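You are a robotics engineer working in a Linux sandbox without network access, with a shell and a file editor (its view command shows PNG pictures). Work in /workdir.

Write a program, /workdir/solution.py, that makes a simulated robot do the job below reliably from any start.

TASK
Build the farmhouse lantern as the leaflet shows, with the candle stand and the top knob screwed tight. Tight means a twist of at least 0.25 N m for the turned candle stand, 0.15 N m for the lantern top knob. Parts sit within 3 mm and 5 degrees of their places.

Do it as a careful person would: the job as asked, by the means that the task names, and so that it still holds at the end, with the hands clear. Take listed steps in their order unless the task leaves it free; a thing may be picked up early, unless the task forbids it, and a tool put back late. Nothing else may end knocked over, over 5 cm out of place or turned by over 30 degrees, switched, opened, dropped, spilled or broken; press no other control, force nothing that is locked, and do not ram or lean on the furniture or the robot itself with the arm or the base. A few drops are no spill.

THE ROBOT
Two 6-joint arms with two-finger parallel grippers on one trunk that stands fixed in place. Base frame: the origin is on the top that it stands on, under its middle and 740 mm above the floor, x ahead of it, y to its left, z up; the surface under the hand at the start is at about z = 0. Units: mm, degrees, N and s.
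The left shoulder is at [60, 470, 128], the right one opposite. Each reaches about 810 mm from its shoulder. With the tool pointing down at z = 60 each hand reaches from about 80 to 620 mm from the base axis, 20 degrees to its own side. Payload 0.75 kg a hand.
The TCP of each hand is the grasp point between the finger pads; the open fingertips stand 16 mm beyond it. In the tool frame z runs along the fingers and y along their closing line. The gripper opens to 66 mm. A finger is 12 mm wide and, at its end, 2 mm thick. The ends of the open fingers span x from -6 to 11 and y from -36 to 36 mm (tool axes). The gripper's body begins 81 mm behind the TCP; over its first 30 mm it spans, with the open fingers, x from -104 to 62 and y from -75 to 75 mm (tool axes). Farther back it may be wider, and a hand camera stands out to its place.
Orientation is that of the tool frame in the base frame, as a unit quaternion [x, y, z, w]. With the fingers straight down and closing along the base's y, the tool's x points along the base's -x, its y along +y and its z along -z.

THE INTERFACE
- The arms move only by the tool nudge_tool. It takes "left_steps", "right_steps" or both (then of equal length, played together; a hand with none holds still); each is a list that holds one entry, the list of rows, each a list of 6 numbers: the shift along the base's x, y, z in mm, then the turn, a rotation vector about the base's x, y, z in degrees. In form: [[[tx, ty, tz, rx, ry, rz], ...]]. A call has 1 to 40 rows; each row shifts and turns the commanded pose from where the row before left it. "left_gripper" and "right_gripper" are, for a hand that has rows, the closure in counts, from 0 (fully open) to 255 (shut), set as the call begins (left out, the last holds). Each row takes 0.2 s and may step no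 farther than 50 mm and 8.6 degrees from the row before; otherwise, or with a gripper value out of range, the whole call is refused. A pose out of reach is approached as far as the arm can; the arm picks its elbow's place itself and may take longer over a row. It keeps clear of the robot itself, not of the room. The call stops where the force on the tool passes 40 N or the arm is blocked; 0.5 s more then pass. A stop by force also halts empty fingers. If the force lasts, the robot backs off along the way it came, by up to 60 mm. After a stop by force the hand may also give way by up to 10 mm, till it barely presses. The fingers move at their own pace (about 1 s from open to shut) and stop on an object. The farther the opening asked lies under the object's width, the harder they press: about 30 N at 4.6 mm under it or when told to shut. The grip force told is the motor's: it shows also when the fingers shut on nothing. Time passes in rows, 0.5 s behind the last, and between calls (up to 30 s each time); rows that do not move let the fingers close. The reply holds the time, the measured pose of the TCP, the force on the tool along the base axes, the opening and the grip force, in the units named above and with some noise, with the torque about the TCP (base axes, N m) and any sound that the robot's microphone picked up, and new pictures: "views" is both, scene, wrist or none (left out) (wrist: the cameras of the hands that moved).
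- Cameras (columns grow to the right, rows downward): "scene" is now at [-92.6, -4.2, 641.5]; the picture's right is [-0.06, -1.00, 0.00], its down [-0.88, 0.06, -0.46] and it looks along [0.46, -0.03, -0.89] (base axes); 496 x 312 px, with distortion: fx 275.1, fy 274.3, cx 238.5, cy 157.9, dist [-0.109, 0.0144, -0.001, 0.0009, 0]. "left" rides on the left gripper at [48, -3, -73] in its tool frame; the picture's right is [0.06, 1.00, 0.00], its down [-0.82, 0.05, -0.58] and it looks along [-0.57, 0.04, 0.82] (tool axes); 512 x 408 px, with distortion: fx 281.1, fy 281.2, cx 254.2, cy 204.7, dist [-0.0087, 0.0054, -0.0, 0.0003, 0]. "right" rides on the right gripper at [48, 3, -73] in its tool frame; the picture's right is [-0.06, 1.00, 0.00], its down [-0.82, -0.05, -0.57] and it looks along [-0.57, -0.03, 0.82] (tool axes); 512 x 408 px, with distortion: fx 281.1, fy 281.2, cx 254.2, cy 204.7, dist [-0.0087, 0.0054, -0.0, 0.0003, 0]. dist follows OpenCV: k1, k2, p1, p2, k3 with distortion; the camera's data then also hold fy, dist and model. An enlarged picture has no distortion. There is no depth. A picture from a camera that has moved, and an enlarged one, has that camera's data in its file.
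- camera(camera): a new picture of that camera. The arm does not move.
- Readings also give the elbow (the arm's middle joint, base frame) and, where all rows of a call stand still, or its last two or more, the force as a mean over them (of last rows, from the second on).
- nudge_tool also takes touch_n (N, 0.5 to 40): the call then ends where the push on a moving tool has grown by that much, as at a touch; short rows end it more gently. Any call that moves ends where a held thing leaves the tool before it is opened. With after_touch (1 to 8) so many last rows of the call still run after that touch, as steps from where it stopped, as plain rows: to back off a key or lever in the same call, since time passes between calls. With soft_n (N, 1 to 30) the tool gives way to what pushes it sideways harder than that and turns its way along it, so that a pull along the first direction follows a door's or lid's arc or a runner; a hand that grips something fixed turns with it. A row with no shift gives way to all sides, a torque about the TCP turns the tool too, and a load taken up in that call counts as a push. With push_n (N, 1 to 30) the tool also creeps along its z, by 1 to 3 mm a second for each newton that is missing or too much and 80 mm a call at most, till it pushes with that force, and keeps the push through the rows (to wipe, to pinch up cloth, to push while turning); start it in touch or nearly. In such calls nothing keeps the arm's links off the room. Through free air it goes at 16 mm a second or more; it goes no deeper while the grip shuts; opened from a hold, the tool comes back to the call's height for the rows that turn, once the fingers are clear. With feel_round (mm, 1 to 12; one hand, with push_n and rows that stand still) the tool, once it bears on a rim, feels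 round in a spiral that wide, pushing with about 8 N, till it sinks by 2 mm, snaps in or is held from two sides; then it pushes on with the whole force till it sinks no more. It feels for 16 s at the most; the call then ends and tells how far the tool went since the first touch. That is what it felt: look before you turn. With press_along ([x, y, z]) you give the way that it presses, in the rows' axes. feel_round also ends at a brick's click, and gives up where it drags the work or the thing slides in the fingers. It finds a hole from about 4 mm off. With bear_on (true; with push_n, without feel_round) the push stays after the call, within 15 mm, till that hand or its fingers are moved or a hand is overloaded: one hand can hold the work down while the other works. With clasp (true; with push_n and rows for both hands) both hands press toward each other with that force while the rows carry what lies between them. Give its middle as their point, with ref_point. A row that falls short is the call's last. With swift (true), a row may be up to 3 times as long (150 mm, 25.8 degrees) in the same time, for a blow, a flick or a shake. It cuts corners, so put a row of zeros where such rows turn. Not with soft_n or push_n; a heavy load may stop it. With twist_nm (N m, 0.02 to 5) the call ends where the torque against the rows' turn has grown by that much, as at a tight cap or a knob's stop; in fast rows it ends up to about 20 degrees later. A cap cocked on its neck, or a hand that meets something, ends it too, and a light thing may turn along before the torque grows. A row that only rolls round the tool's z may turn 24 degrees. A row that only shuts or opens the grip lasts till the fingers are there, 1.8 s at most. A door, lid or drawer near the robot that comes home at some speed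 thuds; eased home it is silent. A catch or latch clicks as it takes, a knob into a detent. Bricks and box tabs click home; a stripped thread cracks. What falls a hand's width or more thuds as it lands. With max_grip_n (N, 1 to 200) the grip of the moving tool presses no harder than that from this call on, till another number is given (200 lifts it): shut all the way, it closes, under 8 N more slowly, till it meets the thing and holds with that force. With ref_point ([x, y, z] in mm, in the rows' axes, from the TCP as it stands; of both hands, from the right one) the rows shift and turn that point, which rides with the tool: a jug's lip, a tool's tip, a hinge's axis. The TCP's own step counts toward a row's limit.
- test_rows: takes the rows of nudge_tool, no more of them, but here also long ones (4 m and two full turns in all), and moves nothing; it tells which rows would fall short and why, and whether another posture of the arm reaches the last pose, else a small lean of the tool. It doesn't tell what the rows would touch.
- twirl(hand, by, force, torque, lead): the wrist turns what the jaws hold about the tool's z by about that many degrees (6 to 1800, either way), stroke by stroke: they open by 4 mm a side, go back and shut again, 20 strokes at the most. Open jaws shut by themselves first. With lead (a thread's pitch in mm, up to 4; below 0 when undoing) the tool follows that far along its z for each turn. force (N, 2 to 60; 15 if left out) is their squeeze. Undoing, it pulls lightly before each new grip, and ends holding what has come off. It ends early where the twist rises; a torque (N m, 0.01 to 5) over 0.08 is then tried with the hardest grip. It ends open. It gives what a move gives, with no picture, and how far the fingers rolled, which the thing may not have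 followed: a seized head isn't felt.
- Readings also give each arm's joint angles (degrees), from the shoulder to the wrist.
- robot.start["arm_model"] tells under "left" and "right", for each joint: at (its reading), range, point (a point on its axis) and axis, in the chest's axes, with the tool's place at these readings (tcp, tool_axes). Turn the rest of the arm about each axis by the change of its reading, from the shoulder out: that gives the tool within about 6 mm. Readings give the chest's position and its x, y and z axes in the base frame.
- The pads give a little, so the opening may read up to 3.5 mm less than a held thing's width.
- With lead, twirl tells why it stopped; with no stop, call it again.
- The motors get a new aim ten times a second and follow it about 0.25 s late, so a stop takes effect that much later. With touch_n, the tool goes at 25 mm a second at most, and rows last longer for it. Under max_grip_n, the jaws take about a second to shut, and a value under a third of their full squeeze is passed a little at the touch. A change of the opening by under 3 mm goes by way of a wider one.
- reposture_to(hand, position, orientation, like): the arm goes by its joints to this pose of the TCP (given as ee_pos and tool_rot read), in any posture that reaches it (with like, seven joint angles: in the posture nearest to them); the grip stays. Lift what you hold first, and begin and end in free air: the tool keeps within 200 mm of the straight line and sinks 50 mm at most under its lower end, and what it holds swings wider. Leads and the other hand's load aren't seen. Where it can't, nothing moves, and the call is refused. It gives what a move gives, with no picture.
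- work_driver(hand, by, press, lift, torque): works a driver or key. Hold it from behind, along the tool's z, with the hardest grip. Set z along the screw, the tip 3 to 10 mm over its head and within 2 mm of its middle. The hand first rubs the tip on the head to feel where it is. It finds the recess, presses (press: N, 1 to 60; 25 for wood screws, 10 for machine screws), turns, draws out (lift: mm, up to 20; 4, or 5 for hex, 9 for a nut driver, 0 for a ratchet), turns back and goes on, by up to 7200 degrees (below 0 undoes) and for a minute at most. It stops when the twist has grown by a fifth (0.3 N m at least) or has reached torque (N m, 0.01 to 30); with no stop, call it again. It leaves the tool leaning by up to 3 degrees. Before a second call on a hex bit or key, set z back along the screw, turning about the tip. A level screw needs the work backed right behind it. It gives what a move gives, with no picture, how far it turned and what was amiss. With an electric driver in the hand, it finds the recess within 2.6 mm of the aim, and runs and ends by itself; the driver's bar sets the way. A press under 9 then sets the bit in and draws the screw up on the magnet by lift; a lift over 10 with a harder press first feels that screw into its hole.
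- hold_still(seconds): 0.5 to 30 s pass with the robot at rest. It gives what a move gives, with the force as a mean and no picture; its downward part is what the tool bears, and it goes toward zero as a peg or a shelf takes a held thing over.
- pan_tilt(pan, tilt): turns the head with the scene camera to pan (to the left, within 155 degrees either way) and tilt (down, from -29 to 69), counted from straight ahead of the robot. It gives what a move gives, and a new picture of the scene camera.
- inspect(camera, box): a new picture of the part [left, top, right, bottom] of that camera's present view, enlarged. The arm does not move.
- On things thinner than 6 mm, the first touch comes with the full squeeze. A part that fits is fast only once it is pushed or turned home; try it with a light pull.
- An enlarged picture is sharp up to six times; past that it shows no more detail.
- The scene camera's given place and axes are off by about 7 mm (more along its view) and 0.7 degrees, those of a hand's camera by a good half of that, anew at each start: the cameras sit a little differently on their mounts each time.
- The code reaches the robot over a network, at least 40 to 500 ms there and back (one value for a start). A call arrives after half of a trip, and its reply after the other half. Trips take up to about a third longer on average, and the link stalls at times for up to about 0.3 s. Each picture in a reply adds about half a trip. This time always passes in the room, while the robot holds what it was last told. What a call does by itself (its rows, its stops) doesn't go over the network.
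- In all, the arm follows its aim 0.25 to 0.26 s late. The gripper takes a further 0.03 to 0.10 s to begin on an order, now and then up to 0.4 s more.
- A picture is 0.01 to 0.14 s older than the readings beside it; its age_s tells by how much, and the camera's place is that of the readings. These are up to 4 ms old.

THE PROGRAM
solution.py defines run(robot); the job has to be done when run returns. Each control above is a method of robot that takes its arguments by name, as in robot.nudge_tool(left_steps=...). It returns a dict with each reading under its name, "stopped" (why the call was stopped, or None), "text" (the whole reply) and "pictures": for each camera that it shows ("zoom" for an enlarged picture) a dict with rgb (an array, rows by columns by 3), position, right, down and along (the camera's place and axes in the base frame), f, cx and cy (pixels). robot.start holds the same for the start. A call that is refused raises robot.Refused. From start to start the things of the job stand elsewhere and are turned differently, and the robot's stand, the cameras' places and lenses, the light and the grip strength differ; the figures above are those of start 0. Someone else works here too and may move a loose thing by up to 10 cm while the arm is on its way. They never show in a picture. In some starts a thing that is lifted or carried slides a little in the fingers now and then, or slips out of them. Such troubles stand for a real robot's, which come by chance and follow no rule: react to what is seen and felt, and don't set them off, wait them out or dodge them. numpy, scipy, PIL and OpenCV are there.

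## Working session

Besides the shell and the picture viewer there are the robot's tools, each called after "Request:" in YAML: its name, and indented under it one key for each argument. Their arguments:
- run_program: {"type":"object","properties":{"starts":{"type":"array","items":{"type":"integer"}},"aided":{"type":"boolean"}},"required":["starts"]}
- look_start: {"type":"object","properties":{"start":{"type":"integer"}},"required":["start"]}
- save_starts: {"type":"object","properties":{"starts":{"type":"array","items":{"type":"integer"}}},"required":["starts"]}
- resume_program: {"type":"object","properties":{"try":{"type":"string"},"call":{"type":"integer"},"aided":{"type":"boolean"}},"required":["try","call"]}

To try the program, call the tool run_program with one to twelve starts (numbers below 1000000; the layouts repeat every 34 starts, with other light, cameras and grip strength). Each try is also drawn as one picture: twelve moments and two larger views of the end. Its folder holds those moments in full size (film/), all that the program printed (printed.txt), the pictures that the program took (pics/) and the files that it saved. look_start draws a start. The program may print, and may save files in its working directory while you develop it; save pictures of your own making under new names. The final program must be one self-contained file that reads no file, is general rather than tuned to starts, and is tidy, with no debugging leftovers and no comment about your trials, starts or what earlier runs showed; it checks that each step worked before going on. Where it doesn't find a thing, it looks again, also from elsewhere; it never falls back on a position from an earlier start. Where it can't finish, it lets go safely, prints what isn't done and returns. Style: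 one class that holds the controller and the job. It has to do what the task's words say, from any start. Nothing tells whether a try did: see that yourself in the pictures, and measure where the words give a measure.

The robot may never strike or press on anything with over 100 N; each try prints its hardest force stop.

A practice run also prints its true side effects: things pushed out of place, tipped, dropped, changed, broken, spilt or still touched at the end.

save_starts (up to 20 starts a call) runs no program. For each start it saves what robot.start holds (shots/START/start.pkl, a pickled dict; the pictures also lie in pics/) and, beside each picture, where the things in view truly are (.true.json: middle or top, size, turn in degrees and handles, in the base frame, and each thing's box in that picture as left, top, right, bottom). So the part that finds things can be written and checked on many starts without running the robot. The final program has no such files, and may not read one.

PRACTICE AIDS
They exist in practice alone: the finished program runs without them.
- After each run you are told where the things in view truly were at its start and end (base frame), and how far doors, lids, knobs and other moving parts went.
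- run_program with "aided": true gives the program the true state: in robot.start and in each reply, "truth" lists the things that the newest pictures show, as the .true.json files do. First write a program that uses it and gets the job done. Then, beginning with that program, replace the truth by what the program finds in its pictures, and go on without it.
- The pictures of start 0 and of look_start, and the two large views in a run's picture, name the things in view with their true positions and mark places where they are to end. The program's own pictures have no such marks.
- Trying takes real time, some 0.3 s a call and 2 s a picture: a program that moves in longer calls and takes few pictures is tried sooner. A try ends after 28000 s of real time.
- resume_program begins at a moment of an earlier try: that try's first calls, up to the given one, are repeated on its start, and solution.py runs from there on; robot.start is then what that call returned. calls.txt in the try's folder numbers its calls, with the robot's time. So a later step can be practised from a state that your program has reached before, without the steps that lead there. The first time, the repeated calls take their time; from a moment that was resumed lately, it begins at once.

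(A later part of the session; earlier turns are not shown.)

View /workdir/pics/m.png

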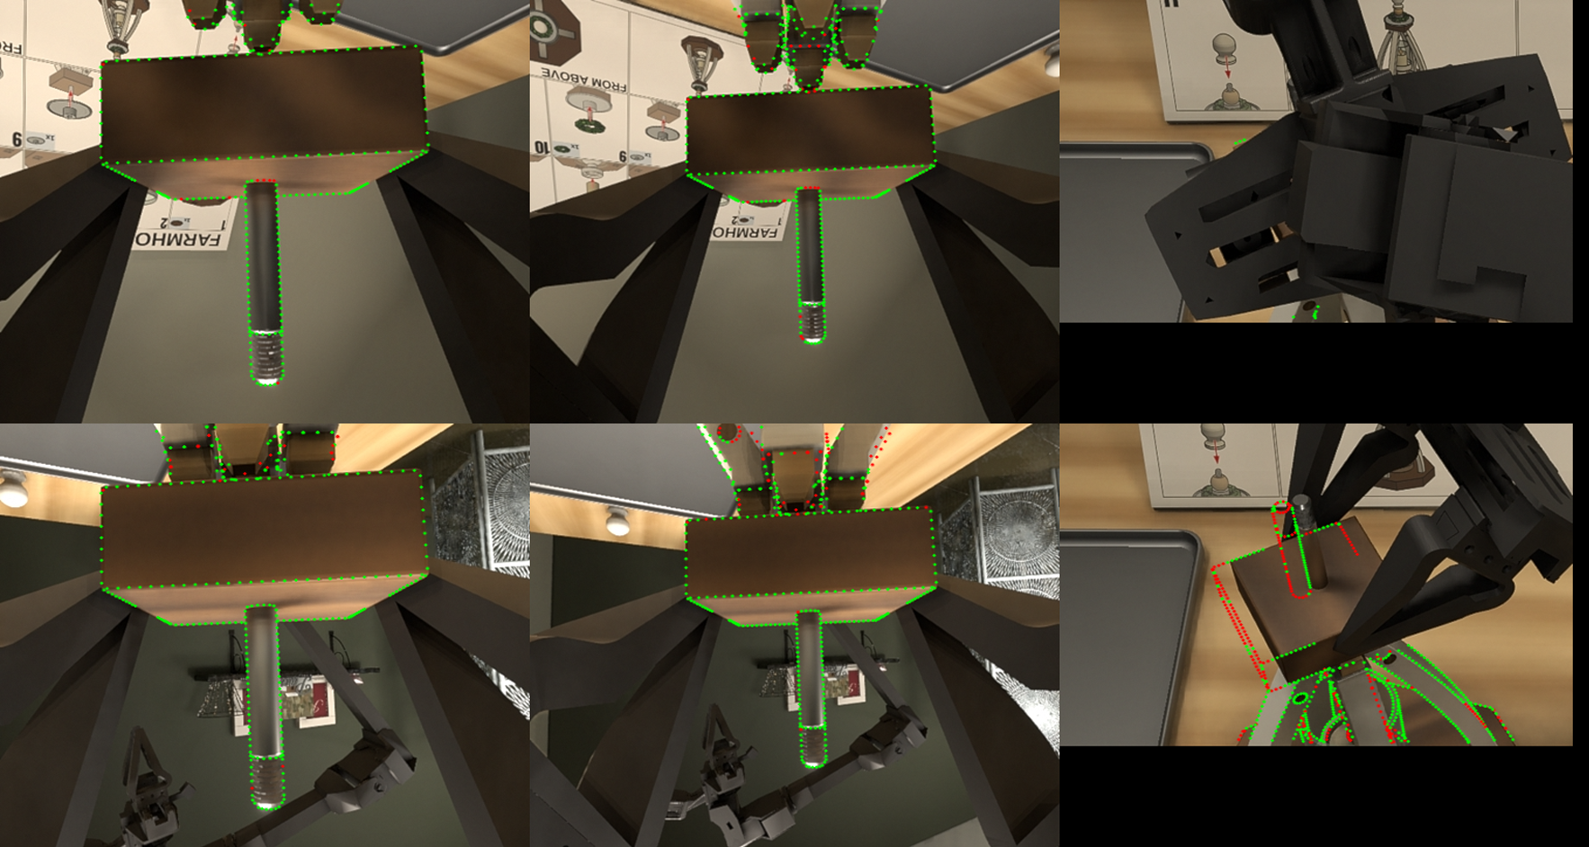

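```bash
cd /workdir && wc -l src/*.py && ls dev
```

```text
   247 src/a_geom.py
   113 src/b_parts.py
   330 src/c_vis.py
   158 src/d_arm.py
   588 src/e_job.py
   442 src/f_steps.py
   148 src/g_top.py
  2026 total
__pycache__
a.txt
b.txt
base.py
c1.py
c2.py
c3.py
c4.py
c5.py
cal.pkl
d1.py
d2.py
d3.py
d4.py
ed.py
g1.py
g2.py
g3.py
g4.py
g5.py
g6.py
g7.py
harness.py
kin.py
lib.py
mont.py
ob.py
ov.py
p1.py
p2.py
p3.py
plot.py
replay.py
replay2.py
s1.py
s2.py
s3.py
s4.py
s5.py
s6.py
s7.py
s8.py
s9.py
t1.py
t10.py
t11.py
t12.py
t13.py
t14.py
t15.py
t16.py
t17.py
t18.py
t19.py
t2.py
t20.py
t21.py
t22.py
t23.py
t3.py
t4.py
t5.py
t6.py
t7.py
t8.py
t9.py
tk.py
toy.py
tr.sh
tt.sh
two.py
x1.py
x2.py
x3.py
x4.py
x5.py
x6.py
x7.py
```

```bash
cd /workdir && cat src/a_*.py src/b_*.py
```

```text
"""Builds the farmhouse lantern with two arms, guided by edge models of its parts."""
import collections
import contextlib
import functools
import itertools

import cv2
import numpy as np
from scipy.optimize import least_squares
from scipy.sparse.csgraph import dijkstra
from scipy.spatial import ConvexHull, KDTree
from scipy.spatial.transform import Rotation

UP = np.array([0.0, 0.0, 1.0])
SIGHT = 30  # gaps wider than this are not told apart


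# ---------------------------------------------------------------- rigid motions (mm, degrees)

def unit(v):
    v = np.asarray(v, float)
    return v / np.maximum(np.linalg.norm(v, axis=-1, keepdims=True), 1e-12)


def turn(vector):
    return cv2.Rodrigues(np.radians(np.asarray(vector, float)))[0]


def turn_of(rotation):
    return Rotation.from_matrix(rotation).as_rotvec(degrees=True)


def spin(axis, angle):
    """The rotation about one of the three axes; a stack of them for a stack of angles."""
    cos, sin = np.cos(np.radians(angle)), np.sin(np.radians(angle))
    i, j = (axis + 1) % 3, (axis + 2) % 3
    rotation = np.zeros(np.shape(angle) + (3, 3))
    rotation[..., axis, axis] = 1
    rotation[..., i, i] = rotation[..., j, j] = cos
    rotation[..., j, i], rotation[..., i, j] = sin, -sin
    return rotation


rot_x, rot_y, rot_z = (functools.partial(spin, axis) for axis in range(3))
inverse = np.linalg.inv


def frame(origin=(0, 0, 0), rotation=np.eye(3)):
    pose = np.zeros(np.broadcast_shapes(np.shape(origin)[:-1], rotation.shape[:-2]) + (4, 4))
    pose[..., :3, :3], pose[..., :3, 3], pose[..., 3, 3] = rotation, origin, 1
    return pose


def apply(pose, points):
    origin = pose[:3, 3] if pose.ndim == 2 else pose[..., None, :3, 3]
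    return np.asarray(points, float) @ np.swapaxes(pose[..., :3, :3], -1, -2) + origin


def shifted(pose, shift):
    return frame(pose[..., :3, 3] + shift, pose[..., :3, :3])


def stepped(pose, step):
    """The pose after a shift and a turn about its own origin, both in the outer axes."""
    return frame(pose[..., :3, 3] + step[:3], turn(step[3:]) @ pose[..., :3, :3])


def step_between(start, end):
    return np.r_[end[:3, 3] - start[:3, 3], turn_of(end[:3, :3] @ start[:3, :3].T)]


def heading_of(vector):
    return np.degrees(np.arctan2(vector[1], vector[0]))


def level(angle):
    return np.array([np.cos(np.radians(angle)), np.sin(np.radians(angle)), 0.0])


def wrapped(angle, period=360.0):
    return (angle + period / 2) % period - period / 2


def upright(pose, heading):
    """The pose with its z axis as it is, turned about that till its x axis has the heading."""
    return pose @ frame(rotation=rot_z(heading - heading_of(pose[:3, 0])))


def axes_along(vector):
    """Axes whose third runs along the vector."""
    return np.roll(np.linalg.svd([vector])[2], -1, axis=0).T


def lean_of(pose):
    return np.degrees(np.arccos(np.clip(pose[2, 2], -1, 1)))


# ---------------------------------------------------------------- shapes

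class Lathe:
    """A body of revolution about z. The profile (r, z) runs anticlockwise round its section;
    a third entry marks a corner that shows as a ring. A rough one keeps to its profile only that closely."""

    def __init__(self, profile, clear=False, rough=0.0, pitch=2.0, fewest=16):
        self.profile = np.array([p[:2] for p in profile], float)
        self.sharp = np.array([len(p) > 2 for p in profile])
        self.clear, self.rough = clear, rough
        self.radius, self.top = self.profile.max(axis=0)
        self.bottom = self.profile[:, 1].min()
        self.middle = UP * (self.top + self.bottom) / 2
        self.corners = np.vstack([polygon(r * np.cos(np.pi / 16), 16, z) for r, z in self.profile])
        along = np.roll(self.profile, -1, axis=0) - self.profile
        self.normals = unit(np.c_[along[:, 1], -along[:, 0]])
        counts = np.where(self.profile[:, 0] > 0, np.clip(6.3 * self.profile[:, 0] / pitch, fewest, 72), 0).astype(int)
        self.ring = np.repeat(np.arange(len(counts)), counts)
        self.ring_angle = np.concatenate([(np.arange(n) + 0.5) * 2 * np.pi / max(n, 1) for n in counts])
        counts = np.maximum(np.linalg.norm(along, axis=1) / pitch, 1).astype(int)
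        self.side = np.repeat(np.arange(len(counts)), counts)
        self.side_share = np.concatenate([(np.arange(n) + 0.5) / n for n in counts])[:, None]
        outline = np.round((self.profile - [0, self.bottom - SIGHT]) * 4).astype(np.int32)
        section = np.zeros(outline.max(axis=0)[::-1] + 4 * SIGHT, np.uint8)
        cv2.fillPoly(section, [outline], 1)
        self.field = (cv2.distanceTransform(1 - section, cv2.DIST_L2, 5) - cv2.distanceTransform(section, cv2.DIST_L2, 5)) / 4

    def cloud(self):
        return skin([self.corners], 10.0)

    def edges(self, eye):
        """Points and tangents of the rings and the outline as seen from the eye, and which of them count."""
        r, z = self.profile[self.ring].T
        cos, sin = np.cos(self.ring_angle), np.sin(self.ring_angle)
        radial = eye[0] * cos + eye[1] * sin - r
        after, before = self.normals[self.ring], self.normals[self.ring - 1]
        faces_after = after[:, 0] * radial + after[:, 1] * (eye[2] - z) > 0
        faces_before = before[:, 0] * radial + before[:, 1] * (eye[2] - z) > 0
        shows = np.where(self.sharp[self.ring], faces_after | faces_before | self.clear,
                         (faces_after != faces_before) & (not self.clear))
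        points, tangents, valid = [np.c_[r * cos, r * sin, z]], [np.c_[-sin, cos, 0 * z]], [shows]
        start, end = self.profile[self.side], np.roll(self.profile, -1, axis=0)[self.side]
        r, z = (start + self.side_share * (end - start)).T
        nr, nz = self.normals[self.side].T
        grazing = (nr * r + nz * (z - eye[2])) / ((nr + 1e-9) * max(np.hypot(eye[0], eye[1]), 1e-6))
        for sign in (1, -1):
            angle = np.arctan2(eye[1], eye[0]) + sign * np.arccos(np.clip(grazing, -1, 1))
            cos, sin = np.cos(angle), np.sin(angle)
            points.append(np.c_[r * cos, r * sin, z])
            tangents.append(np.c_[-nz * cos, -nz * sin, nr])
            valid.append((np.abs(grazing) < 0.97) & (nr > 0.1))
        return np.vstack(points), np.vstack(tangents), np.concatenate(valid)

    def hides(self, points, eye):
        hidden = np.zeros(len(points), bool)
        if self.clear:
            return hidden
        rays = unit(eye - points)
        size = np.hypot(self.radius, (self.top - self.bottom) / 2)
        nearest = ((self.middle - points) * rays).sum(axis=1)
        near = np.flatnonzero(np.linalg.norm(points + rays * nearest[:, None] - self.middle, axis=1) < size)
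        reach = np.maximum(nearest[near, None] + np.arange(-size, size, 1.0), 0)
        probes = points[near, None] + rays[near, None] * reach[..., None]
        hidden[near] = ((self.distance(probes) < -0.6) & (reach > 0.5)).any(axis=1)
        return hidden

    def distance(self, points):
        rows = np.clip((points[..., 2] - self.bottom + SIGHT) * 4 + 0.5, 0, self.field.shape[0] - 1).astype(int)
        columns = np.minimum(np.hypot(points[..., 0], points[..., 1]) * 4 + 0.5, self.field.shape[1] - 1).astype(int)
        return self.field[rows, columns]


class Solid:
    """Convex pieces, given by their corners, with the straight edges that show and any turned pieces."""

    def __init__(self, pieces, lines=(), turned=(), pitch=3.0, margin=-0.3):
        self.margin, self.rough = margin, 0.0
        self.pieces = list(pieces)
        self.corners = np.vstack(self.pieces + [piece.corners for piece in turned])
        self.middle = np.vstack(self.pieces).mean(axis=0)
        self.hulls = [np.unique(ConvexHull(piece).equations.round(6), axis=0) for piece in pieces]
        self.turned = list(turned)
        self.lines = np.array(lines, float).reshape(-1, 2, 3)
        counts = np.maximum(np.linalg.norm(self.lines[:, 1] - self.lines[:, 0], axis=1) / pitch, 1).astype(int)
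        self.line = np.repeat(np.arange(len(counts)), counts)
        self.share = np.array([(i + 0.5) / n for n in counts for i in range(n)]).reshape(-1, 1)

    def edges(self, eye):
        start, end = self.lines[self.line, 0], self.lines[self.line, 1]
        sets = [(start + self.share * (end - start), unit(end - start), np.ones(len(start), bool))]
        sets += [piece.edges(eye) for piece in self.turned]
        return tuple(np.concatenate(column) for column in zip(*sets))

    def cloud(self):
        return skin(self.pieces + [piece.corners for piece in self.turned], 10.0)

    def hides(self, points, eye):
        hidden = np.zeros(len(points), bool)
        for planes in self.hulls:
            if (planes[:, :3] @ eye + planes[:, 3]).max() < 5:
                continue
            outside = points @ planes[:, :3].T + planes[:, 3] - self.margin
            rate = (eye - points) @ planes[:, :3].T
            crossing = -outside / np.where(np.abs(rate) < 1e-9, 1e-9, rate)
            enter = np.where(rate < 0, crossing, 0).max(axis=1)
            hidden |= np.maximum(enter, 0) < np.where(rate < 0, 1, crossing).min(axis=1)
        for piece in self.turned:
            hidden |= piece.hides(points, eye)
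        return hidden

    def distance(self, points):
        gaps = [(points @ planes[:, :3].T + planes[:, 3]).max(axis=1) for planes in self.hulls]
        return np.min(gaps + [piece.distance(points) for piece in self.turned], axis=0)


def skin(pieces, pitch):
    """Points about a pitch apart all over the hulls of convex pieces."""
    points = [piece[ConvexHull(piece).vertices] for piece in pieces]
    for piece in pieces:
        for triangle in piece[ConvexHull(piece).simplices]:
            n = int(np.linalg.norm(triangle - np.roll(triangle, 1, axis=0), axis=1).max() / pitch) + 1
            points.append(np.array([(i, j, n - i - j) for i in range(n + 1) for j in range(n + 1 - i)]) / n @ triangle)
    corners, points = np.vstack(points[:len(pieces)]), np.vstack(points)
    return np.vstack([thinned(corners, 2.0), thinned(points, pitch)])


def thinned(points, pitch):
    return points[np.unique(np.round(points / pitch), axis=0, return_index=True)[1]]


def box(xs, ys, zs):
    return np.array(list(itertools.product(xs, ys, zs)), float)


def polygon(apothem, sides, z, middle=(0, 0)):
    return np.array([level((i + 0.5) * 360 / sides) * apothem / np.cos(np.pi / sides) + [*middle, z]
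                     for i in range(sides)])


def loop(corners):
    return list(zip(corners, np.roll(corners, -1, axis=0)))


def prism(apothem, sides, bottom, top):
    """The corners and the edges of an upright regular prism."""
    low, high = polygon(apothem, sides, bottom), polygon(apothem, sides, top)
    return np.vstack([low, high]), loop(low) + loop(high) + list(zip(low, high))


# ---------------------------------------------------------------- the parts and the hand

RING = "ring"
TRAY_BED = 4.0
FLOOR_FEET, FLOOR_TOP, STUD_TOP, MORTISE_RADIUS = 3.0, 29.0, 43.0, 74.0
BLOCK_TOP, ROD_TOP = 19.0, 67.7
RIB_HEIGHTS = [0, 27, 40, 56, 72, 90, 110, 130, 155, 182.6, 187.7]
RIB_MIDDLES = [0, 0, -0.9, -3.7, -7.6, -13.2, -20.8, -29.4, -41.7, -56.4, -56.4]


def rectangle(x, half_x, half_y, z):
    return box([x - half_x, x + half_x], [-half_y, half_y], [z])[[0, 1, 3, 2]]


def bolt(foot, top):
    return Lathe([(0, foot), (3.95, foot, RING), (3.95, top - 12, RING), (3.87, top - 11.7), (3.87, top - 1.5),
                  (2.95, top, RING), (0, top)], pitch=1.5)


def floor_shape():
    corners, lines = prism(95, 8, FLOOR_FEET, FLOOR_TOP)
    for angle in (0, 90, 180, 270):
        lines += loop(rectangle(MORTISE_RADIUS, 6.7, 8.7, FLOOR_TOP - 1.1) @ rot_z(angle).T)
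    return Solid([corners - (corners[:, 2:] > FLOOR_FEET) * UP], lines, [bolt(FLOOR_TOP, STUD_TOP)])


def block_shape():
    corners, lines = prism(29, 4, 0, BLOCK_TOP)
    return Solid([corners], lines, [bolt(BLOCK_TOP, ROD_TOP)], pitch=2.0)


def rib_shape():
    """A rib stands on its foot at the origin and bends toward -x. It has a dark dot on each flank."""
    body = [rectangle(0, 5.1, 6.2, 0), rectangle(0, 6.25, 8, 2.1)]
    body += [rectangle(x, 6.25, 8, z) for x, z in zip(RIB_MIDDLES[1:], RIB_HEIGHTS[1:])]
    tenon = [rectangle(RIB_MIDDLES[-1], half, half, z) for half, z in ((5.4, 187.5), (5.4, 193.9), (2.3, 200))]
    pieces, lines = [], 2 * loop(body[0]) + loop(body[1]) + 2 * loop(body[-1]) + loop(tenon[-1])
    for flank in (8, -8):
        lines += loop(polygon(3.2, 14, 0) @ rot_x(90) + [-49.4, flank, 169.5])
    for sections in (body, tenon):
        for low, high in zip(sections, sections[1:]):
            pieces.append(np.vstack([low, high]))
            lines += list(zip(low, high))
    return Solid(pieces, lines)


def tray_shape():
    """The rim of a tray whose long side runs along x."""
    rims = [box([s * 147, s * 155], [-135, 135], [0, 14]) for s in (1, -1)]
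    rims += [box([-155, 155], [s * 127, s * 135], [0, 14]) for s in (1, -1)]
    lines = [([s * 153.6, -115, 14], [s * 153.6, 115, 14]) for s in (1, -1)]
    lines += [([-135, s * 134, 14], [135, s * 134, 14]) for s in (1, -1)]
    return Solid(rims, lines, pitch=6.0)


def leaflet_shape():
    """It stands on its lower edge, along y, and leans back toward +x."""
    face = np.array([[0, -210, 2], [0, 210, 2], [150, 210, 265], [150, -210, 265]], float)
    return Solid([np.vstack([face, box([0, 193], [-210, 210], [0])])], loop(face), pitch=6.0)


SHAPES = {
    "tray": tray_shape(),
    "leaflet": leaflet_shape(),
    "pole": Solid([np.vstack([polygon(56, 8, 0), polygon(56, 8, 20)]),
                   np.vstack([polygon(36, 8, 0), polygon(30, 8, 560, (-125, 0))])]),
    "plinth": Solid([np.vstack([polygon(112, 8, 0), polygon(112, 8, 25)]),
                     np.vstack([polygon(75, 8, 0), polygon(75, 8, 170)])]),
    "zone": Lathe([(0, 0), (119, 0), (119, 85), (0, 85)]),  # the robot keeps its hand out of this, round the plinth
    "forearm": Solid([box([-25, 320], [-32, 32], [-25, 25])]),
    "floor": floor_shape(),
    "block": block_shape(),
    "rib": rib_shape(),
    "dish": Lathe([(4.5, 0, RING), (43.5, 0), (45.15, 1.45, RING), (46, 16, RING), (43, 16, RING), (42, 3.5),
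                   (4.5, 3.5, RING)], clear=True, fewest=48),
    "stand": Lathe([(0, 12), (4.3, 12), (4.3, 0, RING), (26, 0, RING), (26, 4.9), (21.4, 10), (13.6, 14.4), (11.3, 19),
                    (11.3, 25), (12.7, 30.2), (29, 40, RING), (29, 54, RING), (26.4, 54, RING), (26.4, 46.3, RING),
                    (18.2, 46.3, RING), (18.2, 40, RING), (0, 40)]),
    "votive": Lathe([(0, 0), (15.5, 0), (17, 1.1), (17, 42, RING), (14.5, 42, RING), (14.5, 39.6), (2, 39.6),
                     (3.8, 44.5), (2.4, 52), (0, 57)]),
    "chimney": Lathe([(22.1, 0, RING), (24.5, 0, RING), (24.5, 62, RING), (22.1, 62, RING)], clear=True),
    "roof": Lathe([(4.5, 0), (41.5, 0, RING), (41.5, 3, RING), (12, 3, RING), (12, 18, RING), (4.5, 18, RING)]),
    "ring": Lathe([(20.8 + 6.5 * np.cos(a), 6.9 + 6.6 * np.sin(a)) for a in np.radians(range(-90, 270, 30))], rough=0.7),
    "bead": Lathe([(4.5, 0, RING), (7.5, 0, RING), *((np.sqrt(12.5 ** 2 - z ** 2), 10 + z) for z in range(-8, 9, 2)),
                   (7.5, 20, RING), (4.5, 20, RING)], pitch=1.5),
    "knob": Lathe([(0, 10), (4.2, 10), (4.2, 0, RING), (13.9, 0, RING), (13.9, 4, RING), (11.3, 6), (9.1, 8.5), (9.9, 12),
                   (12.7, 16), (14.45, 18), (15.5, 20), (15.95, 24), (15.85, 28), (14.65, 32), (11, 36), (5.3, 39.4),
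                   (0, 40.6)], pitch=1.5),
}


@functools.lru_cache(maxsize=None)
def hand_shape(opening):
    """The hand in the tool frame: two fingers, their carriages, the rail, the motor, the camera and a bracket."""
    inner = opening / 2
    finger = np.vstack([box([-2, 9], [inner, inner + 2.7], [15.5]), box([-21, 22], [inner + 4, inner + 22], [-30]),
                        box([-31, 30], [inner + 7, inner + 30], [-58])])
    carriage = box([-31, 30], [inner + 7, inner + 30], [-81, -58])
    body = [box([-24, 24], [-64, 64], [-112, -81]), box([-36, 24], [-32, 32], [-215, -112]),
            box([24, 62], [-16, 16], [-102, -68]), box([-112, -24], [-25, 25], [-132, -80])]
    return Solid([piece * [1, side, 1] for piece in (finger, carriage) for side in (1, -1)] + body, margin=1.0)


def finger_edges(opening):
    """The edges of the fingers that their own camera sees."""
    lines = []
    for side in (1, -1):
        tip, heel, outer_tip, back, outer_back = (
            np.array([x, side * (opening / 2 + y), z]) for x, y, z in
            ((-1.1, 0, 15.3), (8.45, 0, 15.3), (8.45, 2.7, 15.3), (-21.35, 5.65, -40.3), (18, 21.2, -30.3)))
        lines += [(tip, back), (tip, heel), (outer_tip, outer_back)]
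    return Solid([box([-1, 1], [-1, 1], [-200, -199])], lines, pitch=1.5)
```

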